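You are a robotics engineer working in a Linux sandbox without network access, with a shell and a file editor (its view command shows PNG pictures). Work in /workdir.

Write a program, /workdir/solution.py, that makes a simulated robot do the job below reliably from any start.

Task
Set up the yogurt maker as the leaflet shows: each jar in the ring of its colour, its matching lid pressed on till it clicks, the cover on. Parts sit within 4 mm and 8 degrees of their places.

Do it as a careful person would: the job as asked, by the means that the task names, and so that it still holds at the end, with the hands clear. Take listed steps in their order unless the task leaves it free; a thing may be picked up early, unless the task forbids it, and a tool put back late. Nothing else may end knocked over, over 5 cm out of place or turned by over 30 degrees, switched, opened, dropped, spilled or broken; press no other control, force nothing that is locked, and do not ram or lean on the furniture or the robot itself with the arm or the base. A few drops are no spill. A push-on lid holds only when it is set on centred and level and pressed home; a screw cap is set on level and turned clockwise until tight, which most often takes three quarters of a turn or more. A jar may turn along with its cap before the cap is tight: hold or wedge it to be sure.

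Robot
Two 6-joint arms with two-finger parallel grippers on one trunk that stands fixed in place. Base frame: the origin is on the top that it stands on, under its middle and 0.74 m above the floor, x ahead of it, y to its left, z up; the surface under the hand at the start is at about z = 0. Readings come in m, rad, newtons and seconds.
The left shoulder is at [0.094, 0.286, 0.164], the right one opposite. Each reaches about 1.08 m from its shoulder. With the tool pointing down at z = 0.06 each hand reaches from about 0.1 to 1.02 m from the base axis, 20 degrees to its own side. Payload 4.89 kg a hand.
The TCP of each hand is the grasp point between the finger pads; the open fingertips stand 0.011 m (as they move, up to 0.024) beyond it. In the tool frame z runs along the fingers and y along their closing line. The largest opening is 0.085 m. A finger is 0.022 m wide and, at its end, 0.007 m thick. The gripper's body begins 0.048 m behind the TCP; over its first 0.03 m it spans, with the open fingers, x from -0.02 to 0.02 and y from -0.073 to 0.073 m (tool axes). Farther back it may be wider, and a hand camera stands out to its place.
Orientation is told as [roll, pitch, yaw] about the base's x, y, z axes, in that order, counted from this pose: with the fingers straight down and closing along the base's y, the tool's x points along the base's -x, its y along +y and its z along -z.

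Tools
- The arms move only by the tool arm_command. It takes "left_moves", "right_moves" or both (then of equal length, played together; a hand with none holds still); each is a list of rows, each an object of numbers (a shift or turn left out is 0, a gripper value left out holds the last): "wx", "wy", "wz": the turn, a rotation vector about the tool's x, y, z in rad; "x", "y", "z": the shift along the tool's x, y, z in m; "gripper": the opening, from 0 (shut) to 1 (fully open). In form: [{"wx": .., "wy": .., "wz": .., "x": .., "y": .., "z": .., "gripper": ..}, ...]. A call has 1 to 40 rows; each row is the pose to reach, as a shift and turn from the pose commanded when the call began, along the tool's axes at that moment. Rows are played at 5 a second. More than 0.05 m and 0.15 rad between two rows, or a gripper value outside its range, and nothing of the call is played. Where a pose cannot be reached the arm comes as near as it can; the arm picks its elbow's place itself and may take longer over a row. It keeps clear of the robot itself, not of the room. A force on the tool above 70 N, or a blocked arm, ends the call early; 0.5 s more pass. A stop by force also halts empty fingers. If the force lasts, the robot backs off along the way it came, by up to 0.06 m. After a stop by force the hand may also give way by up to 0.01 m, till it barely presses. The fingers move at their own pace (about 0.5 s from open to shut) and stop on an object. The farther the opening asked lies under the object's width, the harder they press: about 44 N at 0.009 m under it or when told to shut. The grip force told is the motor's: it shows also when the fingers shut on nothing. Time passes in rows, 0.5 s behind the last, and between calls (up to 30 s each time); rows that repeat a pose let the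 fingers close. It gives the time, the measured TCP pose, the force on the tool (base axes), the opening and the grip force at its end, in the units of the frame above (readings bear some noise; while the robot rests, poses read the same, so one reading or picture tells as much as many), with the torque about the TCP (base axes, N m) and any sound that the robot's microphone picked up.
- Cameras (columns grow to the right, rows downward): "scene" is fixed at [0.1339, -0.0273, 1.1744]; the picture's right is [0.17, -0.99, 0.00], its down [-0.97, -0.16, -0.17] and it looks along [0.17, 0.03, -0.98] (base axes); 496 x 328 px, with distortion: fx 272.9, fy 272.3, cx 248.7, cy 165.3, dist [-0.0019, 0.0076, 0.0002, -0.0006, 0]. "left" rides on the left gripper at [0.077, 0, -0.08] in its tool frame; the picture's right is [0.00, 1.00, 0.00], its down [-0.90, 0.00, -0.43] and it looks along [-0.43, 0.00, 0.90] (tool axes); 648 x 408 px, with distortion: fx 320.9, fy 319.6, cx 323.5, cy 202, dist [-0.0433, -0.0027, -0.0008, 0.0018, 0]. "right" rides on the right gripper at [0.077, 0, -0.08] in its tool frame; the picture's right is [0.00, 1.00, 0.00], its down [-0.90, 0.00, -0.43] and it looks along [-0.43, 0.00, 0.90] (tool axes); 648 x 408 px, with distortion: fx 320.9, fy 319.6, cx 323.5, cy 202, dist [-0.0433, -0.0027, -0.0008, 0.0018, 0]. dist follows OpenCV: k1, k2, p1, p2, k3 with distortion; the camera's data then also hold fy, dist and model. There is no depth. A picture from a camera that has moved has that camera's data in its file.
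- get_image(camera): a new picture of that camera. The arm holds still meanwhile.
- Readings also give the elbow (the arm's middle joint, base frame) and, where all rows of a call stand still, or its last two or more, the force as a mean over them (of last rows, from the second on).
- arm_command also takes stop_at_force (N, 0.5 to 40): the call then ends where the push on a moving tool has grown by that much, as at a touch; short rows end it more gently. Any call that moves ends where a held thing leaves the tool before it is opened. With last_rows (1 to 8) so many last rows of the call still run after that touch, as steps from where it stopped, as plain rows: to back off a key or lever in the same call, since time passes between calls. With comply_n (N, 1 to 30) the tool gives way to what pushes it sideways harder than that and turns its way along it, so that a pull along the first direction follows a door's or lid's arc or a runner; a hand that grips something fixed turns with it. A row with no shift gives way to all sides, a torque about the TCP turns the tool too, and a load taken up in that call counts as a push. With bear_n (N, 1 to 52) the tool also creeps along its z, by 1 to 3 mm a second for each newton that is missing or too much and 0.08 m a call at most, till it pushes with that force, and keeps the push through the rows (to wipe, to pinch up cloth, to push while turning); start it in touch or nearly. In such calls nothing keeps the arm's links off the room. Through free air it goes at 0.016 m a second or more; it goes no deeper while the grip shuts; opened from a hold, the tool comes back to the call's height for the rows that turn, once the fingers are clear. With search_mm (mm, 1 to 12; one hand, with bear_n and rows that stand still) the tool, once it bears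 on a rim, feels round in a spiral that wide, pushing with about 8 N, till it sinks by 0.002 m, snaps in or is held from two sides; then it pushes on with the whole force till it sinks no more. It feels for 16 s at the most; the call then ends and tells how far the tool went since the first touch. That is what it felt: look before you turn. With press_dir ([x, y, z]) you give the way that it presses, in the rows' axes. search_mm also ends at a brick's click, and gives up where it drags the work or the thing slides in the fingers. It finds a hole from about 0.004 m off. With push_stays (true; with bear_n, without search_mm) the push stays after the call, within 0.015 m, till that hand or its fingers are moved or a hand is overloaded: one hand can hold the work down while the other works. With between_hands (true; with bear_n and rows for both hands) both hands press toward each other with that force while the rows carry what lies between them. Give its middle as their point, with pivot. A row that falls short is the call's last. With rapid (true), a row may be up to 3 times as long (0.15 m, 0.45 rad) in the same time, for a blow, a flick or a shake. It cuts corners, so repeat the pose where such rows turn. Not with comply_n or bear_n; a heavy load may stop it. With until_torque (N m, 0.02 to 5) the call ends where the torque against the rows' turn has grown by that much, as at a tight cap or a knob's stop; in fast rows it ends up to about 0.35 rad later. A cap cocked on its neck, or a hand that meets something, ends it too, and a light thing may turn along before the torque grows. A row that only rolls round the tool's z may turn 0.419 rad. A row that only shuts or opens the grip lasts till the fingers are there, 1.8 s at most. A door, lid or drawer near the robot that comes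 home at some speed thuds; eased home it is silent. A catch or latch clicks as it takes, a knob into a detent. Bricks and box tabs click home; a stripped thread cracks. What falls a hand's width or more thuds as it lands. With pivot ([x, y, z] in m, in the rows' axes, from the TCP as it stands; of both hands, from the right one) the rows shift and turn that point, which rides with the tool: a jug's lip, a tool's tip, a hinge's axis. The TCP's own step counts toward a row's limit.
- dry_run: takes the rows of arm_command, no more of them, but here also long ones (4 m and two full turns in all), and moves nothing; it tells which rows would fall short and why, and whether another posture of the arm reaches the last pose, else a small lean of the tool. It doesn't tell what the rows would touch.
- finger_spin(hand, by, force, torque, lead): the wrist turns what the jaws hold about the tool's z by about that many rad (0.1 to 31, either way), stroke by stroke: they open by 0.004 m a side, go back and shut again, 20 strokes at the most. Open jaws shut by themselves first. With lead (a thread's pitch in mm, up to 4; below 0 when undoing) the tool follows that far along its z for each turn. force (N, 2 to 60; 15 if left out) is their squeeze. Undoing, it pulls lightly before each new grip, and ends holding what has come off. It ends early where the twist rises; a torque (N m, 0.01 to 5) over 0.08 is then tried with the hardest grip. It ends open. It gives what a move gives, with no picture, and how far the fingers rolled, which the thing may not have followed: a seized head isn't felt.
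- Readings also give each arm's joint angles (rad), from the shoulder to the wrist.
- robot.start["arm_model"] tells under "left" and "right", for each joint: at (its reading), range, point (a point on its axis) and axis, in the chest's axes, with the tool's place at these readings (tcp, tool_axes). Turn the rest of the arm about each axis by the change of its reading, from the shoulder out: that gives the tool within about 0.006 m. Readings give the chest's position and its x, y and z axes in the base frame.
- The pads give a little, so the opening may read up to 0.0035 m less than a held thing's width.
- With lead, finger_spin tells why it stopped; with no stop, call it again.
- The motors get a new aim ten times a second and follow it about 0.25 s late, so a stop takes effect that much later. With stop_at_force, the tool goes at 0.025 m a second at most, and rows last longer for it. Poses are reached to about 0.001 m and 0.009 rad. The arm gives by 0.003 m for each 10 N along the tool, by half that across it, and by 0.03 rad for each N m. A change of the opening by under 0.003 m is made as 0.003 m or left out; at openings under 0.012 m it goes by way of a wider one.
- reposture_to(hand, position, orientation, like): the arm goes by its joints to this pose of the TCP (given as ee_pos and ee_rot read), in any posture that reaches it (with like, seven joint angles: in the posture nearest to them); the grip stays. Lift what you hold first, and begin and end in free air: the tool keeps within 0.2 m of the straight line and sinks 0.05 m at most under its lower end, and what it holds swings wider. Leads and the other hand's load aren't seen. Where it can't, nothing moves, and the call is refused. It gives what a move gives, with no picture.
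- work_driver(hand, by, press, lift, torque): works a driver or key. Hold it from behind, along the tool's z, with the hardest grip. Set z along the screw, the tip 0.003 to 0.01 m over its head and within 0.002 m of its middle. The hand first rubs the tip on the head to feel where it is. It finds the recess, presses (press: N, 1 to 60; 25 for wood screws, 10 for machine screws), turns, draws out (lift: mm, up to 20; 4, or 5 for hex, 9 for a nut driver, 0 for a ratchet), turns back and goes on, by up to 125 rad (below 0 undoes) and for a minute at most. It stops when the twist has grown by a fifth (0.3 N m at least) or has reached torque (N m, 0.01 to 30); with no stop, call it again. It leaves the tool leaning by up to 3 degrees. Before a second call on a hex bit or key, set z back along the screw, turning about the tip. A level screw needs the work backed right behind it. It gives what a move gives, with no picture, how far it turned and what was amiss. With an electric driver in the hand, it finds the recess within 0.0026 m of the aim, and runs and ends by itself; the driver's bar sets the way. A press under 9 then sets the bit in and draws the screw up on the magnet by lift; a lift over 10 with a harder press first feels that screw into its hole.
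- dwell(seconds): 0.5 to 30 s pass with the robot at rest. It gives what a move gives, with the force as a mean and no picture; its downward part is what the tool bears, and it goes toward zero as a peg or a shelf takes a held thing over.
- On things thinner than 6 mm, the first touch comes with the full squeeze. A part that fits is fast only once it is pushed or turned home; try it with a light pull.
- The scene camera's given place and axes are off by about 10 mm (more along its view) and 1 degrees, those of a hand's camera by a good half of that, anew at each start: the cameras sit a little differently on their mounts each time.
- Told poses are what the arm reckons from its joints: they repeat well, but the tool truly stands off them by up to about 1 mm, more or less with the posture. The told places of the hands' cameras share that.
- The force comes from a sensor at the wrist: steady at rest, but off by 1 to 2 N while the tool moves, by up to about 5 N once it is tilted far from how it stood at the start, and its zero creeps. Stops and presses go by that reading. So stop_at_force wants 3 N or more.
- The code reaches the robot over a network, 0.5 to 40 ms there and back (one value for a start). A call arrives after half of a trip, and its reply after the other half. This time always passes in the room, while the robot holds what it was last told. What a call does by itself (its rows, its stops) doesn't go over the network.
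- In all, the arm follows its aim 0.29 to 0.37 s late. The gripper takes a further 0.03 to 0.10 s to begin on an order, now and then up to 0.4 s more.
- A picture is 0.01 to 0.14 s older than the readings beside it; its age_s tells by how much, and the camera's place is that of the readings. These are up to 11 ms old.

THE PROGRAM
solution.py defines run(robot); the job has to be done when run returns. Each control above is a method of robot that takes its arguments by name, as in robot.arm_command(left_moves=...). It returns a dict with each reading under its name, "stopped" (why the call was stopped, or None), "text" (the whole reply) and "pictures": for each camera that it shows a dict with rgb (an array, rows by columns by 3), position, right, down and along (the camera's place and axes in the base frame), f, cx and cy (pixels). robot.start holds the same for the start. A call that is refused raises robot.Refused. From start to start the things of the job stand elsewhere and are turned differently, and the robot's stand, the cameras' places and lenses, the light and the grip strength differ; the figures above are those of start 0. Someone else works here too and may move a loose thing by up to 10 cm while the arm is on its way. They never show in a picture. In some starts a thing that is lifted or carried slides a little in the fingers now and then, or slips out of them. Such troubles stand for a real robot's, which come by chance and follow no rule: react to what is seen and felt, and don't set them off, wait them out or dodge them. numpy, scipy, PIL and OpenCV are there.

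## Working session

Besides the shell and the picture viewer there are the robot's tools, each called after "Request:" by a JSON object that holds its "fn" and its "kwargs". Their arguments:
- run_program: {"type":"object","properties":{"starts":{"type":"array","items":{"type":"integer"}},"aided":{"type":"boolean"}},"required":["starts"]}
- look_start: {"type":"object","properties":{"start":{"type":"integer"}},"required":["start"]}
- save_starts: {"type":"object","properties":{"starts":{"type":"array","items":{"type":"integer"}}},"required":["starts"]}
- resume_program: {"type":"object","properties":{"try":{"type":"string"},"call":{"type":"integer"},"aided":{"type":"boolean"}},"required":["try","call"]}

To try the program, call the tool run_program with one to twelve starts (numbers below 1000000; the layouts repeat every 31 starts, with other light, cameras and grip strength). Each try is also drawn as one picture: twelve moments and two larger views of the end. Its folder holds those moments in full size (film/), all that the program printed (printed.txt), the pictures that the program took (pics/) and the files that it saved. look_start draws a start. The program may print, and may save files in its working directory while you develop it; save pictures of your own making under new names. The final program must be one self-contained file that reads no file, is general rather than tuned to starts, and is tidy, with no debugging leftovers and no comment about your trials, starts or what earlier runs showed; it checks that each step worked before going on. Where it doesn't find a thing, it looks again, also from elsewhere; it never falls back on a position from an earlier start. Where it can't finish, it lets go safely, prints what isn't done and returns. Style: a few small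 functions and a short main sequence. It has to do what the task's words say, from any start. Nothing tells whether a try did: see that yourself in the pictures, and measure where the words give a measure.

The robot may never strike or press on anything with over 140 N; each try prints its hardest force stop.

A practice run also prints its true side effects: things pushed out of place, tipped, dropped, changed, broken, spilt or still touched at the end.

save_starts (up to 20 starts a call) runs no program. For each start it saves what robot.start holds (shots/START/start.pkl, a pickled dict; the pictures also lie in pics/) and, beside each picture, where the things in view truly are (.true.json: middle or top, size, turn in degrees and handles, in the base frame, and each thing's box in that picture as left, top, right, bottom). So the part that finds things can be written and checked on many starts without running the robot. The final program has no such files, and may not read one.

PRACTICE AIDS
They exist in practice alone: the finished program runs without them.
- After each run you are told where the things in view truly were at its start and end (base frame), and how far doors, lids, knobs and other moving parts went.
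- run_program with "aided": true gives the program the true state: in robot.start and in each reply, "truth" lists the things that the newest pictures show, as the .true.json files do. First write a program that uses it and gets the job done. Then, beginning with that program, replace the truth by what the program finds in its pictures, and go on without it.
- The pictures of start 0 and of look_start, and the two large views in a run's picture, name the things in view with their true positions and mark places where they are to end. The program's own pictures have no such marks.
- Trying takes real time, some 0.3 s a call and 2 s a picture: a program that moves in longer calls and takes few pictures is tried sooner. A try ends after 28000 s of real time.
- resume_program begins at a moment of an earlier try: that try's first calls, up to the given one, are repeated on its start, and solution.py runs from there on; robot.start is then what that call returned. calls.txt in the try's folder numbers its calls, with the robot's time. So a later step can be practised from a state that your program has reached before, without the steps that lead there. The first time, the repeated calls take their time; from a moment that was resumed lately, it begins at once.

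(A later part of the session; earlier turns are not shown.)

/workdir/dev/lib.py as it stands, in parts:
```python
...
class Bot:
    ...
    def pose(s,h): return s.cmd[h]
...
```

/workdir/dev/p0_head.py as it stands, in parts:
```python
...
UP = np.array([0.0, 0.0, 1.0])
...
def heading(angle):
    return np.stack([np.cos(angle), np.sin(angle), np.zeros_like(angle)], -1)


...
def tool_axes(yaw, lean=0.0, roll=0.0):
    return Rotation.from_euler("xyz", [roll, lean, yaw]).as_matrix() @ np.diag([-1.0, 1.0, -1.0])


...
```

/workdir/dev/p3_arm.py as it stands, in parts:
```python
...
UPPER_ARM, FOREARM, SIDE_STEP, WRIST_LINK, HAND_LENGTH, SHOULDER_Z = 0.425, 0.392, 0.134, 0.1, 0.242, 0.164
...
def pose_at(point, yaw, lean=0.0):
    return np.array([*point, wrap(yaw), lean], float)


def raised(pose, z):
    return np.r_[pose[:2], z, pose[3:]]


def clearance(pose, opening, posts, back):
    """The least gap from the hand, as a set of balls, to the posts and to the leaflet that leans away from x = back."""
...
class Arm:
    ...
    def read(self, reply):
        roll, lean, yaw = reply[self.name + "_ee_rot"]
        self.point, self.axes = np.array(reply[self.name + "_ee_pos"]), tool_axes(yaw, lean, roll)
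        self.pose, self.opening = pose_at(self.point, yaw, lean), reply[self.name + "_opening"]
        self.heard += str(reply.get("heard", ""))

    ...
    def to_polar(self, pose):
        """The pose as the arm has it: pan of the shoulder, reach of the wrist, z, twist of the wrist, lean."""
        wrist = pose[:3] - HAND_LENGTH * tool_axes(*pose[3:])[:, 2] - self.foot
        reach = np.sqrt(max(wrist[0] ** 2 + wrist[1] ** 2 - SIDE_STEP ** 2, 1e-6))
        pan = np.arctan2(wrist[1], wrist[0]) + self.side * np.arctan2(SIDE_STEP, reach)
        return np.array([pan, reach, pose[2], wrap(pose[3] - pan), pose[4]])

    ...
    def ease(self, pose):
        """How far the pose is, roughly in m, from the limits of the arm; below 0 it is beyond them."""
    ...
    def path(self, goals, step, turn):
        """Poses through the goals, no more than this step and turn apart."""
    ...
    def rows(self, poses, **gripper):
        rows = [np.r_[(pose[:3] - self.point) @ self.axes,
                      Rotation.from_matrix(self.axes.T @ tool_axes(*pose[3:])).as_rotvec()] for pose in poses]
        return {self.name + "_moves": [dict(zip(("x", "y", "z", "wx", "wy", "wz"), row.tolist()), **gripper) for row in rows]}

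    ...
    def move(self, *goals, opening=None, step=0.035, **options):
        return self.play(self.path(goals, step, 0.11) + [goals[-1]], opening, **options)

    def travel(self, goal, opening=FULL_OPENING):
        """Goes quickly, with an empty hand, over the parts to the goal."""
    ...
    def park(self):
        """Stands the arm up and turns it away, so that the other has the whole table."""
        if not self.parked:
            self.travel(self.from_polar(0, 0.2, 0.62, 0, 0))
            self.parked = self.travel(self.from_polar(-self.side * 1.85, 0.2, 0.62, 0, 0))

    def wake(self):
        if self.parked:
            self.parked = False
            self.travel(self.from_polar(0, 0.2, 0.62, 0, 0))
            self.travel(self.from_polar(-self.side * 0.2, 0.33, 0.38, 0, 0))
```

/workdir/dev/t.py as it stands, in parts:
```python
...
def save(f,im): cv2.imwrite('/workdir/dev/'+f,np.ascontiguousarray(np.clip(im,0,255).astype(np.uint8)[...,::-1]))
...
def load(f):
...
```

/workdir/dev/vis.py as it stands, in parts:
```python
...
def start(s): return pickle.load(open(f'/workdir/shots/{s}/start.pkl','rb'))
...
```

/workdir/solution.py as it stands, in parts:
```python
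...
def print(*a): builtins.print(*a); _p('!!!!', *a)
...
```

View /workdir/runs/011_start44/film.png

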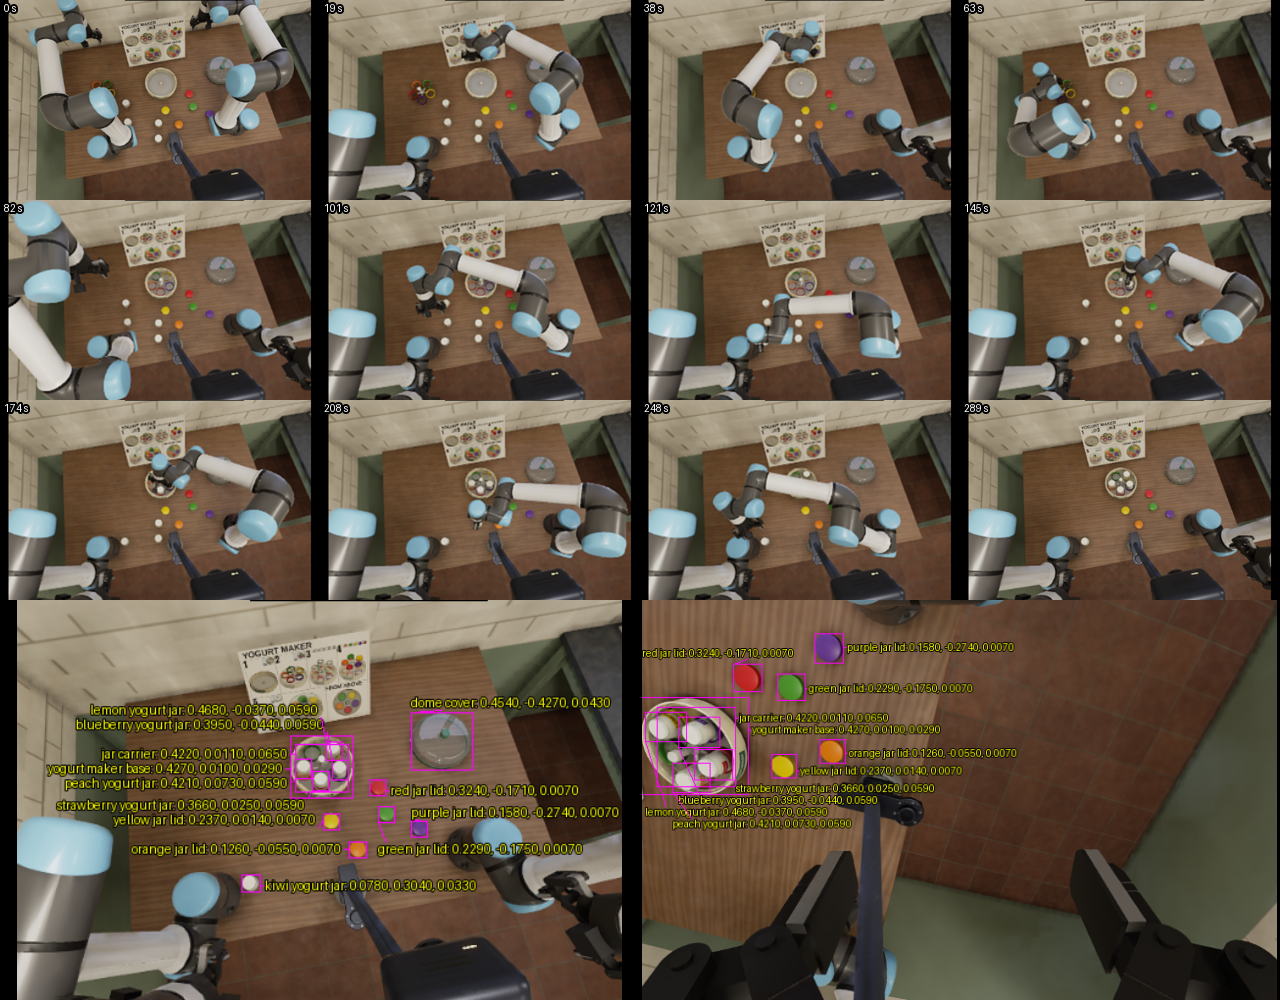

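```bash
cd /workdir/dev; cat > exp4_tail.py <<'E'


def run(robot):
    R, L = Arm(robot, "right"), Arm(robot, "left")
    print({k: (np.round(v, 3).tolist()) for k, v in robot.start["arm_model"]["right"].items()})
    L.park()
    R.travel(pose_at([0.25, 0.2, 0.25], 1.0))
    for x, y, yaw, lean in ((0.078, 0.304, 1.57, -0.15), (0.078, 0.304, 1.57, -0.3), (0.078, 0.304, 1.57, -0.45), (0.078, 0.304, 1.57, -0.6), (0.078, 0.304, -1.2, 0.6), (0.178, 0.324, 1.57, 0), (0.178, 0.324, 2.4, 0)):
        goal = pose_at([x, y, 0.047], yaw, lean)
        ps = R.path([raised(goal, 0.2)], 0.1, 0.3) + [raised(goal, z) for z in (0.16, 0.12, 0.08, 0.047)]
        r = robot.dry_run(**R.rows(ps))
        print(x, y, yaw, lean, len(ps), {k: v for k, v in r.items() if k != 'text'})
    L.wake()
    R.park()
    R.wake(); L.park()
    R.travel(pose_at([0.4, -0.4, 0.25], 0))
    for x, y, yaw, lean in ((0.278, -0.546, -1.18, 0), (0.278, -0.546, 0, -0.3), (0.278, -0.546, 2.5, 0), (0.278, -0.546, -0.5, 0.3)):
        goal = pose_at([x, y, 0.022], yaw, lean)
        ps = R.path([raised(goal, 0.2)], 0.1, 0.3) + [raised(goal, z) for z in (0.16, 0.12, 0.08, 0.022)]
        r = robot.dry_run(**R.rows(ps))
        print(x, y, yaw, lean, len(ps), R.to_polar(goal), {k: v for k, v in r.items() if k != 'text'})
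E
cat p0_head.py p1_view.py p2_things.py p3_arm.py exp4_tail.py > ../solution.py; grep -A3 'plan_grasp (green lid' ../runs/011_start37/log.txt | grep -E 'plan_grasp|reach' | cut -c1-200;  grep -A3 'plan_grasp (green jar' ../runs/011_start49/log.txt | grep -E 'plan_grasp|reach' | cut -c1-200 | tail -3;  grep -A3 'plan_grasp (red lid' ../runs/011_start46/log.txt | grep -E 'plan_grasp|reach' | cut -c1-200 | tail -3
```

```text
   plan_grasp (green lid) -> (right [ 0.278  -0.546   0.022  -1.1781  0.    ] 0.07)
   plan_grasp (green lid) -> (right [ 0.278  -0.546   0.022  -0.3927  0.    ] 0.07)
   can_reach (right [ 0.278  -0.546   0.022  -0.3927  0.    ]) -> False
   plan_grasp (green lid) -> (right [ 0.278  -0.546   0.022  -1.9635  0.    ] 0.07)
   can_reach (right [ 0.278  -0.546   0.022  -1.9635  0.    ]) -> False
   plan_grasp (green lid) -> (right [ 0.278  -0.546   0.022   0.3927  0.    ] 0.07)
   can_reach (right [ 0.278  -0.546   0.022   0.3927  0.    ]) -> True
   can_reach (right [ 0.092   0.3     0.0466  2.3562 -0.15  ]) -> False
   plan_grasp (green jar) -> (right [ 0.092   0.3     0.0466  1.5708 -0.15  ] 0.068)
   can_reach (right [ 0.092   0.3     0.0466  1.5708 -0.15  ]) -> True
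420.3 l travel<go_above<pick_up [ 0.2202 -0.46    0.0768 -1.177  -0.148 ] F [0.5, 0.7, -0.2] op 0.07 {'left hand out of reach, approached as far as the arm can': "row 3 (row 3: the arm would meet the 
!!!! red lid: the arm cannot reach it that way
   plan_grasp (red lid) -> (right [ 0.22   -0.46    0.0268 -0.3927  0.45  ] 0.07)
```

Request:
{"fn": "run_program", "kwargs": {"starts": [44], "aided": true}}

```text
start 44: the program crashed; ended at 0 s after 0 calls; force stops 0; side effects: none; picture: runs/012_start44/film.png
truly, at the start (base frame, m): yogurt maker base middle [0.427, 0.01, 0.029], turned -103.0 degrees; jar carrier middle [0.45, 0.432, 0.039], turned -167.0 degrees; strawberry yogurt jar middle [0.325, 0.265, 0.033], turned -12.0 degrees; blueberry yogurt jar middle [0.197, 0.27, 0.033], turned 24.0 degrees; lemon yogurt jar middle [0.154, 0.076, 0.033], turned -95.0 degrees; peach yogurt jar middle [0.059, 0.094, 0.033], turned 12.0 degrees; dome cover middle [0.454, -0.427, 0.043], turned -5.0 degrees; red jar lid middle [0.324, -0.171, 0.007], turned -103.0 degrees; purple jar lid middle [0.158, -0.274, 0.007], turned -122.0 degrees; yellow jar lid middle [0.237, 0.014, 0.007], turned -153.0 degrees; green jar lid middle [0.229, -0.175, 0.007], turned 11.0 degrees; orange jar lid middle [0.126, -0.055, 0.007], turned 84.0 degrees; leaflet middle [0.708, 0.003, 0.133], turned -89.0 degrees
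truly, at the end (base frame, m): yogurt maker base middle [0.427, 0.01, 0.029], turned -103.0 degrees; jar carrier middle [0.45, 0.432, 0.039], turned -167.0 degrees; strawberry yogurt jar middle [0.325, 0.265, 0.033], turned -12.0 degrees; blueberry yogurt jar middle [0.197, 0.27, 0.033], turned 24.0 degrees; lemon yogurt jar middle [0.154, 0.076, 0.033], turned -95.0 degrees; peach yogurt jar middle [0.059, 0.094, 0.033], turned 12.0 degrees; dome cover middle [0.454, -0.427, 0.043], turned -5.0 degrees; red jar lid middle [0.324, -0.171, 0.007], turned -103.0 degrees; purple jar lid middle [0.158, -0.274, 0.007], turned -122.0 degrees; yellow jar lid middle [0.237, 0.014, 0.007], turned -153.0 degrees; green jar lid middle [0.229, -0.175, 0.007], turned 11.0 degrees; orange jar lid middle [0.126, -0.055, 0.007], turned 84.0 degrees; leaflet middle [0.708, 0.003, 0.133], turned -89.0 degrees
Traceback (most recent call last):
  File "solution.py", line 597, in run
    print({k: (np.round(v, 3).tolist()) for k, v in robot.start["arm_model"]["right"].items()})
               ~~~~~~~~^^^^^^
numpy._core._exceptions._UFuncOutputCastingError: Cannot cast ufunc 'multiply' output from dtype('float64') to dtype('bool') with casting rule 'same_kind'
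```

```bash
cd /workdir/dev; sed -i 's/print({k: (np.round(v, 3).tolist()) for k, v in robot.start\["arm_model"\]\["right"\].items()})/print(robot.start["arm_model"]["right"])/' exp4_tail.py; cat p0_head.py p1_view.py p2_things.py p3_arm.py exp4_tail.py > ../solution.py
```

```text
(no output)
```

Request:
{"fn": "run_program", "kwargs": {"starts": [44], "aided": true}}

```text
start 44: the program ran to its end; ended at 24 s after 23 calls; force stops 0; side effects: none; picture: runs/013_start44/film.png
truly, at the start (base frame, m): yogurt maker base middle [0.427, 0.01, 0.029], turned -103.0 degrees; jar carrier middle [0.45, 0.432, 0.039], turned -167.0 degrees; strawberry yogurt jar middle [0.325, 0.265, 0.033], turned -12.0 degrees; blueberry yogurt jar middle [0.197, 0.27, 0.033], turned 24.0 degrees; lemon yogurt jar middle [0.154, 0.076, 0.033], turned -95.0 degrees; peach yogurt jar middle [0.059, 0.094, 0.033], turned 12.0 degrees; dome cover middle [0.454, -0.427, 0.043], turned -5.0 degrees; red jar lid middle [0.324, -0.171, 0.007], turned -103.0 degrees; purple jar lid middle [0.158, -0.274, 0.007], turned -122.0 degrees; yellow jar lid middle [0.237, 0.014, 0.007], turned -153.0 degrees; green jar lid middle [0.229, -0.175, 0.007], turned 11.0 degrees; orange jar lid middle [0.126, -0.055, 0.007], turned 84.0 degrees; leaflet middle [0.708, 0.003, 0.133], turned -89.0 degrees
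truly, at the end (base frame, m): yogurt maker base middle [0.427, 0.01, 0.029], turned -103.0 degrees; jar carrier middle [0.45, 0.432, 0.039], turned -167.0 degrees; strawberry yogurt jar middle [0.325, 0.265, 0.033], turned -12.0 degrees; blueberry yogurt jar middle [0.197, 0.27, 0.033], turned 24.0 degrees; lemon yogurt jar middle [0.154, 0.076, 0.033], turned -95.0 degrees; kiwi yogurt jar middle [0.078, 0.304, 0.033], turned -109.0 degrees; peach yogurt jar middle [0.059, 0.094, 0.033], turned 12.0 degrees; dome cover middle [0.454, -0.427, 0.043], turned -5.0 degrees; red jar lid middle [0.324, -0.171, 0.007], turned -103.0 degrees; purple jar lid middle [0.158, -0.274, 0.007], turned -122.0 degrees; yellow jar lid middle [0.237, 0.014, 0.007], turned -153.0 degrees; green jar lid middle [0.229, -0.175, 0.007], turned 11.0 degrees; orange jar lid middle [0.126, -0.055, 0.007], turned 84.0 degrees
purple jar lid', 'centre': [0.158, -0.274, 0.007], 'size': [0.054, 0.054, 0.014], 'yaw': -122.0, 'tilt': 0, 'foot_top_z': [0.0, 0.014]}, {'name': 'yellow jar lid', 'centre': [0.237, 0.014, 0.007], 'size': [0.054, 0.054, 0.014], 'yaw': -153.0, 'tilt': 0, 'foot_top_z': [0.0, 0.014]}, {'name': 'green jar lid', 'centre': [0.229, -0.175, 0.007], 'size': [0.054, 0.054, 0.014], 'yaw': 11.0, 'tilt': 0, 'foot_top_z': [0.0, 0.014]}, {'name': 'orange jar lid', 'centre': [0.126, -0.055, 0.007], 'size': [0.054, 0.054, 0.014], 'yaw': 84.0, 'tilt': 0, 'foot_top_z': [0.0, 0.014]}], 'pictures': {}}
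0.278 -0.546 -0.5 0.3 7 [-0.9461237   0.29421518  0.022       0.4461237   0.3       ] {'stopped': None, 'every row is in reach': '', 'truth': [{'name': 'yogurt maker base', 'centre': [0.427, 0.01, 0.029], 'size': [0.216, 0.216, 0.058], 'yaw': -103.0, 'tilt': 0, 'foot_top_z': [0.0, 0.058]}, {'name': 'jar carrier', 'centre': [0.45, 0.432, 0.039], 'size': [0.182, 0.176, 0.078], 'yaw': -167.0, 'tilt': 0, 'foot_top_z': [0.0, 0.078]}, {'name': 'strawberry yogurt jar', 'centre': [0.325, 0.265, 0.033], 'size': [0.052, 0.052, 0.066], 'yaw': -12.0, 'tilt': 0, 'foot_top_z': [0.0, 0.066]}, {'name': 'blueberry yogurt jar', 'centre': [0.197, 0.27, 0.033], 'size': [0.052, 0.052, 0.066], 'yaw': 24.0, 'tilt': 0, 'foot_top_z': [0.0, 0.066]}, {'name': 'lemon yogurt jar', 'centre': [0.154, 0.076, 0.033], 'size': [0.052, 0.052, 0.066], 'yaw': -95.0, 'tilt': 0, 'foot_top_z': [0.0, 0.066]}, {'name': 'peach yogurt jar', 'centre': [0.059, 0.094, 0.033], 'size': [0.052, 0.052, 0.066], 'yaw': 12.0, 'tilt': 0, 'foot_top_z': [0.0, 0.066]}, {'name': 'dome cover', 'centre': [0.454, -0.427, 0.043], 'size': [0.205, 0.205, 0.085], 'yaw': -5.0, 'tilt': 0, 'foot_top_z': [0.0, 0.085]}, {'name': 'red jar lid', 'centre': [0.324, -0.171, 0.007], 'size': [0.054, 0.054, 0.014], 'yaw': -103.0, 'tilt': 0, 'foot_top_z': [0.0, 0.014]}, {'name': 'purple jar lid', 'centre': [0.158, -0.274, 0.007], 'size': [0.054, 0.054, 0.014], 'yaw': -122.0, 'tilt': 0, 'foot_top_z': [0.0, 0.014]}, {'name': 'yellow jar lid', 'centre': [0.237, 0.014, 0.007], 'size': [0.054, 0.054, 0.014], 'yaw': -153.0, 'tilt': 0, 'foot_top_z': [0.0, 0.014]}, {'name': 'green jar lid', 'centre': [0.229, -0.175, 0.007], 'size': [0.054, 0.054, 0.014], 'yaw': 11.0, 'tilt': 0, 'foot_top_z': [0.0, 0.014]}, {'name': 'orange jar lid', 'centre': [0.126, -0.055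, 0.007], 'size': [0.054, 0.054, 0.014], 'yaw': 84.0, 'tilt': 0, 'foot_top_z': [0.0, 0.014]}], 'pictures': {}}
```

```bash
cd /workdir/runs/013_start44; sed "s/'truth'.*//" printed.txt | cut -c1-900
```

```text
{'at': [0.00733, 0.2536, 0.0, 1.47411, 1.727, 1.5708, 0.00646], 'range': [[-2.96706, 2.96706], [-1.65806, 1.95477], [0.0, 0.0], [0.03491, 2.86234], [-1.15192, 4.76475], [-2.96706, 2.96706], [-3.05433, 3.05433]], 'point': [[0.06, -0.42, 0.0], [0.059, -0.282, 0.0], [0.059, -0.282, 0.0], [0.1666, -0.4122, 0.4114], [0.5538, -0.4093, 0.3502], [0.5528, -0.2823, 0.3502], [0.6527, -0.2816, 0.2501]], 'axis': [[0.0, 0.0, 1.0], [-0.0074, 1.0, 0.0], [0.0, 0.0, 0.0], [-0.0074, 1.0, 0.0], [0.0074, -1.0, 0.0], [-1.0, -0.0074, 0.0006], [-0.0006, -0.0001, -1.0]], 'slides': [False, False, False, False, False, False, False], 'tcp': [0.6527, -0.2816, 0.1081], 'tool_axes': [[-1.0, -0.001, 0.0006], [-0.001, 1.0, -0.0001], [-0.0006, -0.0001, -1.0]]}
0.078 0.304 1.57 -0.15 7 {'stopped': None, 'right hand would fall short': 'row 6, 7 (row 6: the arm would meet the other arm; short by 0.015 m and 0.0 rad; no clear posture reaches the last pose from here; it does with the tool turned by [0.192, 0.175, 0.035] rad about the base axes)', 
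0.078 0.304 1.57 -0.3 7 {'stopped': None, 'every row is in reach': '', 
0.078 0.304 1.57 -0.45 7 {'stopped': None, 'every row is in reach': '', 
0.078 0.304 1.57 -0.6 7 {'stopped': None, 'every row is in reach': '', 
0.078 0.304 -1.2 0.6 12 {'stopped': None, 'right hand would fall short': "row 12 (row 12: the arm would meet the robot's body; short by 0.033 m and 0.0 rad; no clear posture reaches the last pose from here; it does with the tool turned by [0.227, -0.07, -0.105] rad about the base axes)", 
0.178 0.324 1.57 0 6 {'stopped': None, 'every row is in reach': '', 
0.178 0.324 2.4 0 9 {'stopped': None, 'every row is in reach': '', 
0.278 -0.546 -1.18 0 8 [-1.08524793  0.21317598  0.022      -0.09475207  0.        ] {'stopped': None, 'every row is in reach': '', 
0.278 -0.546 0 -0.3 7 [-1.47671835  0.13920343  0.022       1.47671835 -0.3       ] {'stopped': None, 'right hand would fall short': "row 3, 4, 5, 6, 7 (row 3: the arm would meet the robot's body; short by 0.061 m and 0.14 rad; another posture of the arm reaches the last pose)", 
0.278 -0.546 2.5 0 17 [-1.08524793  0.21317598  0.022      -2.69793738  0.        ] {'stopped': None, 'right hand would fall short': 'row 11, 12, 13, 14, 15, 16, 17 (row 11: joint 6 at its end (1 is at the shoulder); short by 0.005 m and 0.942 rad; no clear posture reaches the last pose from here; it does with the tool turned by [0.209, -0.157, 0.0] rad about the base axes)', 
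0.278 -0.546 -0.5 0.3 7 [-0.9461237   0.29421518  0.022       0.4461237   0.3       ] {'stopped': None, 'every row is in reach': '', 
```

```bash
cd /workdir/runs; grep -B12 -m1 'cannot reach' 011_start34/log.txt | cut -c1-200;  grep -B6 -m1 'cannot reach' 011_start37/log.txt | cut -c1-200; head -3 011_start34/calls.txt | cut -c1-200; grep dry_run 011_start34/calls.txt | cut -c1-300; grep dry_run 011_start37/calls.txt | cut -c1-300
```

```text
  PIC 19 check_seated<install<install_all<run<run
   measure (base [ 0.2748  0.0001 -0.    ] 0.0) -> ([ 0.275   0.0002 -0.    ] 0.0 1.0)
   measure (carrier [0.275  0.0002 0.026 ] 3.1411) -> ([ 0.2746 -0.0002  0.026 ] 3.1406 0.6875)
   measure (purple jar [ 0.2551 -0.0601  0.026 ] 3.1416 0.0) -> ([ 0.2547 -0.0592  0.026 ] 3.1416 0.6111)
   plan_grasp (orange jar) -> (right [0.178  0.324  0.045  1.5708 0.    ] 0.068)
107.8 l travel<park<use<go_above [ 0.26    0.2848  0.6201 -0.002   0.005 ] F [-0.5, -0.4, 0.0] op 0.0852 
110.0 l travel<park<use<go_above [-0.1231  0.2647  0.6193 -1.848   0.005 ] F [-0.2, -0.5, 0.0] op 0.0852 
112.3 r travel<wake<use<go_above [ 0.2602 -0.286   0.6194  0.002   0.    ] F [-0.8, 0.0, 0.1] op 0.0852 
113.9 r travel<wake<use<go_above [ 0.3559 -0.223   0.3796  0.197   0.007 ] F [0.0, 0.3, 0.8] op 0.0852 
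116.6 r travel<go_above<pick_up<install [ 0.1781  0.3233  0.1593  1.571  -0.002 ] F [-0.4, -0.7, 0.3] op 0.0679 
117.8 r travel<go_above<pick_up [0.1786 0.3241 0.1161 1.569  0.002 ] F [-0.3, -0.5, 0.4] op 0.0679 
   can_reach (right [0.178  0.324  0.045  1.5708 0.    ]) -> False
!!!! orange jar: the arm cannot reach it that way
466.4 l travel<park<use<go_above [-0.1236  0.266   0.6209 -1.848   0.    ] F [0.5, 0.0, -0.6] op 0.0853 
468.6 r travel<wake<use<go_above [ 0.2594 -0.2861  0.6183  0.      0.007 ] F [0.1, 0.0, 1.3] op 0.0848 
470.2 r travel<wake<use<go_above [ 0.3576 -0.222   0.3806  0.199  -0.007 ] F [0.9, 0.4, 0.6] op 0.0848 
472.4 r travel<go_above<pick_up<install [ 0.2785 -0.5469  0.1609 -1.175   0.002 ] F [1.0, 0.5, 1.4] op 0.07 
473.8 r travel<go_above<pick_up [ 0.2777 -0.5454  0.0636 -1.173   0.002 ] F [-0.1, -0.4, 1.1] op 0.07 
   can_reach (right [ 0.278  -0.546   0.022  -1.1781  0.    ]) -> False
!!!! green lid: the arm cannot reach it that way
1 1.9 s arm_command
2 4.1 s arm_command
3 6.2 s arm_command
39 55.6 s dry_run
57 82.0 s dry_run
77 117.8 s dry_run
88 131.5 s dry_run
106 157.2 s dry_run
124 185.2 s dry_run
140 208.9 s dry_run
162 244.8 s dry_run
171 257.1 s dry_run
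193 291.6 s dry_run
211 318.2 s dry_run
230 346.4 s dry_run
251 379.6 s dry_run
271 409.0 s dry_run
39 54.8 s dry_run
57 79.6 s dry_run
79 132.5 s dry_run
96 158.4 s dry_run
114 183.9 s dry_run
123 191.9 s dry_run
141 214.9 s dry_run
163 254.6 s dry_run
180 282.1 s dry_run
200 309.1 s dry_run
222 357.9 s dry_run
241 386.1 s dry_run
261 413.2 s dry_run
281 439.8 s dry_run
303 473.9 s dry_run
311 482.1 s dry_run
319 490.7 s dry_run
327 499.7 s dry_run
348 529.0 s dry_run
```

```bash
cd /workdir/dev; cat > exp4_tail.py <<'E'


def run(robot):
    robot.start.setdefault("arm_model", {"right": {"point": [[0.06, -0.42, 0]]}})
    R = Arm(robot, "right")
    print(R.pose, robot.start['left_joint angles'], robot.start['right_joint angles'])
    goal = raised(R.pose, 0.045 if R.pose[1] > 0 else 0.022)
    for step in (0.015, 0.03, 0.1):
        r = robot.dry_run(**R.rows(R.path([goal], step, 0.1)))
        print(step, {k: v for k, v in r.items() if k not in ('text', 'truth')})
    print(R.move(goal + [0, 0, 0.06 * (R.pose[1] > 0), 0, 0]), R.pose)
E
cat p0_head.py p1_view.py p2_things.py p3_arm.py exp4_tail.py > ../solution.py
```

```text
(no output)
```

Request:
{"fn": "resume_program", "kwargs": {"try": "011_start34", "call": 76}}

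```text
start 34: the program ran to its end; ended at 119 s after 4 calls; force stops 0; side effects: none; picture: runs/014_start34/film.png
truly, at the start (base frame, m): yogurt maker base middle [0.276, 0.0, 0.029], turned -90.0 degrees; jar carrier middle [0.382, 0.295, 0.039], turned -78.0 degrees; strawberry yogurt jar middle [0.51, -0.014, 0.033], turned -80.0 degrees; blueberry yogurt jar middle [0.303, 0.498, 0.033], turned -157.0 degrees; lemon yogurt jar middle [0.208, 0.239, 0.033], turned -100.0 degrees; kiwi yogurt jar middle [0.101, 0.199, 0.033], turned 29.0 degrees; dome cover middle [0.397, -0.308, 0.043], turned -129.0 degrees; red jar lid middle [0.428, -0.016, 0.007], turned 91.0 degrees; purple jar lid middle [0.051, -0.107, 0.007], turned -124.0 degrees; yellow jar lid middle [0.118, 0.029, 0.007], turned -67.0 degrees; green jar lid middle [0.201, -0.37, 0.007], turned 107.0 degrees; orange jar lid middle [0.181, -0.264, 0.007], turned -95.0 degrees; leaflet middle [0.662, 0.021, 0.133], turned -90.0 degrees
truly, at the end (base frame, m): yogurt maker base middle [0.276, 0.0, 0.029], turned -90.0 degrees; jar carrier middle [0.27, 0.0, 0.065], turned -90.0 degrees; strawberry yogurt jar middle [0.51, -0.014, 0.033], turned -80.0 degrees; blueberry yogurt jar middle [0.256, -0.06, 0.059], turned 72.0 degrees; lemon yogurt jar middle [0.208, 0.239, 0.033], turned -100.0 degrees; kiwi yogurt jar middle [0.101, 0.199, 0.033], turned 29.0 degrees; peach yogurt jar middle [0.178, 0.325, 0.033], turned 146.0 degrees; dome cover middle [0.397, -0.308, 0.043], turned -129.0 degrees; red jar lid middle [0.428, -0.016, 0.007], turned 91.0 degrees; purple jar lid middle [0.051, -0.107, 0.007], turned -124.0 degrees; yellow jar lid middle [0.118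, 0.029, 0.007], turned -67.0 degrees
[0.1785 0.324  0.1164 1.569  0.002 ] [1.85, -0.361, 0.0, 1.059, 0.693, 1.574, 0.003] [1.236, 0.696, 0.0, 1.218, 1.913, 1.573, -0.335]
0.015 {'stopped': None, 'right hand would fall short': "row 5 (row 5: the arm would meet the robot's body; short by 0.004 m and 0.0 rad; no clear posture reaches the last pose from here; it does with the tool turned by [-0.192, 0.192, 0.0] rad about the base axes)", 'pictures': {}}
0.03 {'stopped': None, 'right hand would fall short': "row 3 (row 3: the arm would meet the robot's body; short by 0.004 m and 0.0 rad; no clear posture reaches the last pose from here; it does with the tool turned by [-0.192, 0.192, 0.0] rad about the base axes)", 'pictures': {}}
0.1 {'stopped': None, 'right hand would fall short': "row 1 (row 1: the arm would meet the robot's body; short by 0.004 m and 0.0 rad; no clear posture reaches the last pose from here; it does with the tool turned by [-0.192, 0.192, 0.0] rad about the base axes)", 'pictures': {}}
True [0.1788 0.3243 0.1051 1.569  0.    ]
```

```bash
cd /workdir/dev; cat > exp4_tail.py <<'E'


def run(robot):
    import pickle, time
    R, L = Arm(robot, "right"), Arm(robot, "left")
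    L.park()
    rng = np.random.default_rng(int(robot.start['left_ee_pos'][0] * 1e4))
    posts = np.array([(*arm.foot[:2], 0, 0.08, 0.22) for arm in (R, L)] + [(0, 0, 0, 0.05, 0.13)])
    out = []; t0 = time.time()
    for home, ys in ((pose_at([0.3, 0.1, 0.25], 0.9), (-0.05, 0.68)), (pose_at([0.4, -0.35, 0.25], 0.0), (-0.72, -0.05))):
        R.travel(home); n = 0
        while n < 350:
            goal = pose_at([rng.uniform(0.0, 0.36), rng.uniform(*ys), rng.choice([0.022, 0.045])], rng.uniform(-np.pi, np.pi), rng.choice([0, 0, 0, 0.15, 0.3, 0.45, -0.15, -0.3, -0.45, 0.6]))
            if min(R.ease(goal), R.ease(raised(goal, 0.185))) < -0.015 or abs(R.to_polar(goal)[3]) > 2.9 or clearance(goal, 0.068, posts, 9) < -0.01:
                continue
            if R.ease(goal) > 0.06 and goal[0] > 0.25: continue
            ps = R.path([raised(goal, 0.2)], 0.1, 0.3) + [raised(goal, z) for z in (0.16, 0.12, 0.08, goal[2])]
            r = robot.dry_run(**R.rows(ps)); n += 1
            out.append((goal, len(ps), r.get('right hand would fall short')))
    pickle.dump(out, open('reach.pkl', 'wb'))
    print(time.time() - t0)
E
cat p0_head.py p1_view.py p2_things.py p3_arm.py exp4_tail.py > ../solution.py
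```

```text
(no output)
```

Request:
{"fn": "run_program", "kwargs": {"starts": [34,37,44], "aided": true}}

```text
start 34: the program ran to its end; ended at 13 s after 704 calls; force stops 0; side effects: none; picture: runs/015_start34/film.png
truly, at the start (base frame, m): yogurt maker base middle [0.276, 0.0, 0.029], turned -90.0 degrees; jar carrier middle [0.382, 0.295, 0.039], turned -78.0 degrees; strawberry yogurt jar middle [0.51, -0.014, 0.033], turned -80.0 degrees; blueberry yogurt jar middle [0.303, 0.498, 0.033], turned -157.0 degrees; lemon yogurt jar middle [0.208, 0.239, 0.033], turned -100.0 degrees; kiwi yogurt jar middle [0.101, 0.199, 0.033], turned 29.0 degrees; dome cover middle [0.397, -0.308, 0.043], turned -129.0 degrees; red jar lid middle [0.428, -0.016, 0.007], turned 91.0 degrees; purple jar lid middle [0.051, -0.107, 0.007], turned -124.0 degrees; yellow jar lid middle [0.118, 0.029, 0.007], turned -67.0 degrees; green jar lid middle [0.201, -0.37, 0.007], turned 107.0 degrees; orange jar lid middle [0.181, -0.264, 0.007], turned -95.0 degrees; leaflet middle [0.662, 0.021, 0.133], turned -90.0 degrees
truly, at the end (base frame, m): yogurt maker base middle [0.276, 0.0, 0.029], turned -90.0 degrees; jar carrier middle [0.382, 0.295, 0.039], turned -78.0 degrees; strawberry yogurt jar middle [0.51, -0.014, 0.033], turned -80.0 degrees; blueberry yogurt jar middle [0.303, 0.498, 0.033], turned -157.0 degrees; lemon yogurt jar middle [0.208, 0.239, 0.033], turned -100.0 degrees; kiwi yogurt jar middle [0.101, 0.199, 0.033], turned 29.0 degrees; peach yogurt jar middle [0.178, 0.325, 0.033], turned 146.0 degrees; dome cover middle [0.397, -0.308, 0.043], turned -129.0 degrees; red jar lid middle [0.428, -0.016, 0.007], turned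 91.0 degrees; purple jar lid middle [0.051, -0.107, 0.007], turned -124.0 degrees; yellow jar lid middle [0.118, 0.029, 0.007], turned -67.0 degrees; green jar lid middle [0.201, -0.37, 0.007], turned 107.0 degrees; orange jar lid middle [0.181, -0.264, 0.007], turned -95.0 degrees
64.28078699111938

start 37: the program ran to its end; ended at 22 s after 704 calls; force stops 0; side effects: none; picture: runs/015_start37/film.png
truly, at the start (base frame, m): yogurt maker base middle [0.355, -0.058, 0.029], turned -88.0 degrees; jar carrier middle [0.47, 0.198, 0.039], turned -70.0 degrees; strawberry yogurt jar middle [0.295, 0.116, 0.033], turned -83.0 degrees; blueberry yogurt jar middle [0.489, 0.366, 0.033], turned -45.0 degrees; lemon yogurt jar middle [0.15, 0.302, 0.033], turned -118.0 degrees; kiwi yogurt jar middle [0.137, -0.112, 0.033], turned 103.0 degrees; peach yogurt jar middle [0.11, 0.112, 0.033], turned 32.0 degrees; dome cover middle [0.479, -0.316, 0.043], turned -91.0 degrees; red jar lid middle [0.307, -0.259, 0.007], turned -77.0 degrees; purple jar lid middle [0.154, -0.278, 0.007], turned 148.0 degrees; yellow jar lid middle [0.091, -0.006, 0.007], turned 176.0 degrees; orange jar lid middle [0.255, -0.371, 0.007], turned -164.0 degrees; leaflet middle [0.712, -0.045, 0.133], turned -91.0 degrees
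truly, at the end (base frame, m): yogurt maker base middle [0.355, -0.058, 0.029], turned -88.0 degrees; jar carrier middle [0.47, 0.198, 0.039], turned -70.0 degrees; strawberry yogurt jar middle [0.295, 0.116, 0.033], turned -83.0 degrees; blueberry yogurt jar middle [0.489, 0.366, 0.033], turned -45.0 degrees; lemon yogurt jar middle [0.15, 0.302, 0.033], turned -118.0 degrees; kiwi yogurt jar middle [0.137, -0.112, 0.033], turned 103.0 degrees; peach yogurt jar middle [0.11, 0.112, 0.033], turned 32.0 degrees; dome cover middle [0.479, -0.316, 0.043], turned -91.0 degrees; red jar lid middle [0.307, -0.259, 0.007], turned -77.0 degrees; purple jar lid middle [0.154, -0.278, 0.007], turned 148.0 degrees; yellow jar lid middle [0.091, -0.006, 0.007], turned 176.0 degrees; green jar lid middle [0.278, -0.547, 0.007], turned -5.0 degrees; orange jar lid middle [0.255, -0.371, 0.007], turned -164.0 degrees
69.35025095939636

start 44: the program ran to its end; ended at 33 s after 704 calls; force stops 0; side effects: none; picture: runs/015_start44/film.png
truly, at the start (base frame, m): yogurt maker base middle [0.427, 0.01, 0.029], turned -103.0 degrees; jar carrier middle [0.45, 0.432, 0.039], turned -167.0 degrees; strawberry yogurt jar middle [0.325, 0.265, 0.033], turned -12.0 degrees; blueberry yogurt jar middle [0.197, 0.27, 0.033], turned 24.0 degrees; lemon yogurt jar middle [0.154, 0.076, 0.033], turned -95.0 degrees; peach yogurt jar middle [0.059, 0.094, 0.033], turned 12.0 degrees; dome cover middle [0.454, -0.427, 0.043], turned -5.0 degrees; red jar lid middle [0.324, -0.171, 0.007], turned -103.0 degrees; purple jar lid middle [0.158, -0.274, 0.007], turned -122.0 degrees; yellow jar lid middle [0.237, 0.014, 0.007], turned -153.0 degrees; green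 jar lid middle [0.229, -0.175, 0.007], turned 11.0 degrees; orange jar lid middle [0.126, -0.055, 0.007], turned 84.0 degrees; leaflet middle [0.708, 0.003, 0.133], turned -89.0 degrees
truly, at the end (base frame, m): yogurt maker base middle [0.427, 0.01, 0.029], turned -103.0 degrees; jar carrier middle [0.45, 0.432, 0.039], turned -167.0 degrees; strawberry yogurt jar middle [0.325, 0.265, 0.033], turned -12.0 degrees; blueberry yogurt jar middle [0.197, 0.27, 0.033], turned 24.0 degrees; lemon yogurt jar middle [0.154, 0.076, 0.033], turned -95.0 degrees; kiwi yogurt jar middle [0.078, 0.304, 0.033], turned -109.0 degrees; peach yogurt jar middle [0.059, 0.094, 0.033], turned 12.0 degrees; dome cover middle [0.454, -0.427, 0.043], turned -5.0 degrees; red jar lid middle [0.324, -0.171, 0.007], turned -103.0 degrees; purple jar lid middle [0.158, -0.274, 0.007], turned -122.0 degrees; yellow jar lid middle [0.237, 0.014, 0.007], turned -153.0 degrees; green jar lid middle [0.229, -0.175, 0.007], turned 11.0 degrees; orange jar lid middle [0.126, -0.055, 0.007], turned 84.0 degrees
78.93281674385071
```

```bash
cd /workdir/dev; cat > t12.py <<'E'
from t import *
import re
exec(open('p3_arm.py').read())
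R=Arm.__new__(Arm); R.side=-1; R.foot=np.array([0.06,-0.42,0])
D=[x for f in sorted(glob.glob('/workdir/runs/015*/reach.pkl')) for x in pickle.load(open(f,'rb'))]
def joints(pose):
    pan,reach,z,twist,_=R.to_polar(pose); tool=tool_axes(*pose[3:])[:,2]
    link=np.array([-tool[2],tool@heading(pan)])
    out,up=[reach,z-HAND_LENGTH*tool[2]-SHOULDER_Z]-WRIST_LINK*link/np.linalg.norm(link)
    span=np.hypot(out,up); bend=np.arccos(np.clip((UPPER_ARM**2+span**2-FOREARM**2)/(2*UPPER_ARM*span),-1,1))
    a=np.arctan2(out,up)-bend
    side=heading(pan+np.pi/2)
    elbow=R.foot+UPPER_ARM*np.sin(a)*heading(pan)+(SHOULDER_Z+UPPER_ARM*np.cos(a))*UP
    return pan,reach,out,up,span,a,elbow,side,twist
rows=[]
from collections import Counter
C=Counter()
for g,n,t in D:
    why=None; first=0
    if t:
        m=re.match(r'row ([\d, ]+) \(row \d+: (.*?);',t); rr=[int(x) for x in m.group(1).split(',')]; why=m.group(2); first=rr[0]-n; last=rr[-1]==n
        C[(why,last,first>=-4)]+=1
    rows.append((g,why,first,t))
if __name__=='__main__':
    for k,v in C.items(): print(k,v)
    print(len(D))
E
python3 t12.py; cat > t13.py <<'E'
from t12 import *
im=np.full((900,1500,3),255,np.uint8)
def px(x,y): return int(750-y*1000),int(450-x*1000)
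cols={None:(0,170,0),"the arm would meet the robot's body":(255,0,0),'the arm would meet the other arm':(0,0,255)}
for g,why,first,t in rows:
    pan,reach,out,up,span,a,elbow,side,tw=joints(g)
    c=cols.get(why,(200,150,0))
    cv2.circle(im,px(*g[:2]),3,c,-1 if first>=-4 else 1)
    e=elbow+0.134*side
    if g[1]>-0.05:
        u=px(*e[:2]); cv2.circle(im,(int(750+(u[0]-750)*2)-200,int(650+(u[1]-450)*2)),2,c,-1)
for p in ((0.06,0.42),(0.06,-0.42),(0,0)): cv2.circle(im,px(*p),60,(0,0,0),1)
cv2.circle(im,(550,650),6,(0,0,0),2)
save('a.png',im)
E
python3 t13.py
```

```text
("the arm would meet the robot's body", True, True) 359
('the arm would meet the other arm', True, True) 22
('joint 3 at its end (1 is at the shoulder)', False, True) 23
('joint 6 at its end (1 is at the shoulder)', True, True) 51
("the arm would meet the robot's body", True, False) 43
('joint 6 at its end (1 is at the shoulder)', True, False) 63
('joint 3 at its end (1 is at the shoulder)', True, True) 3
('the arm would meet the other arm', True, False) 1
2100
```

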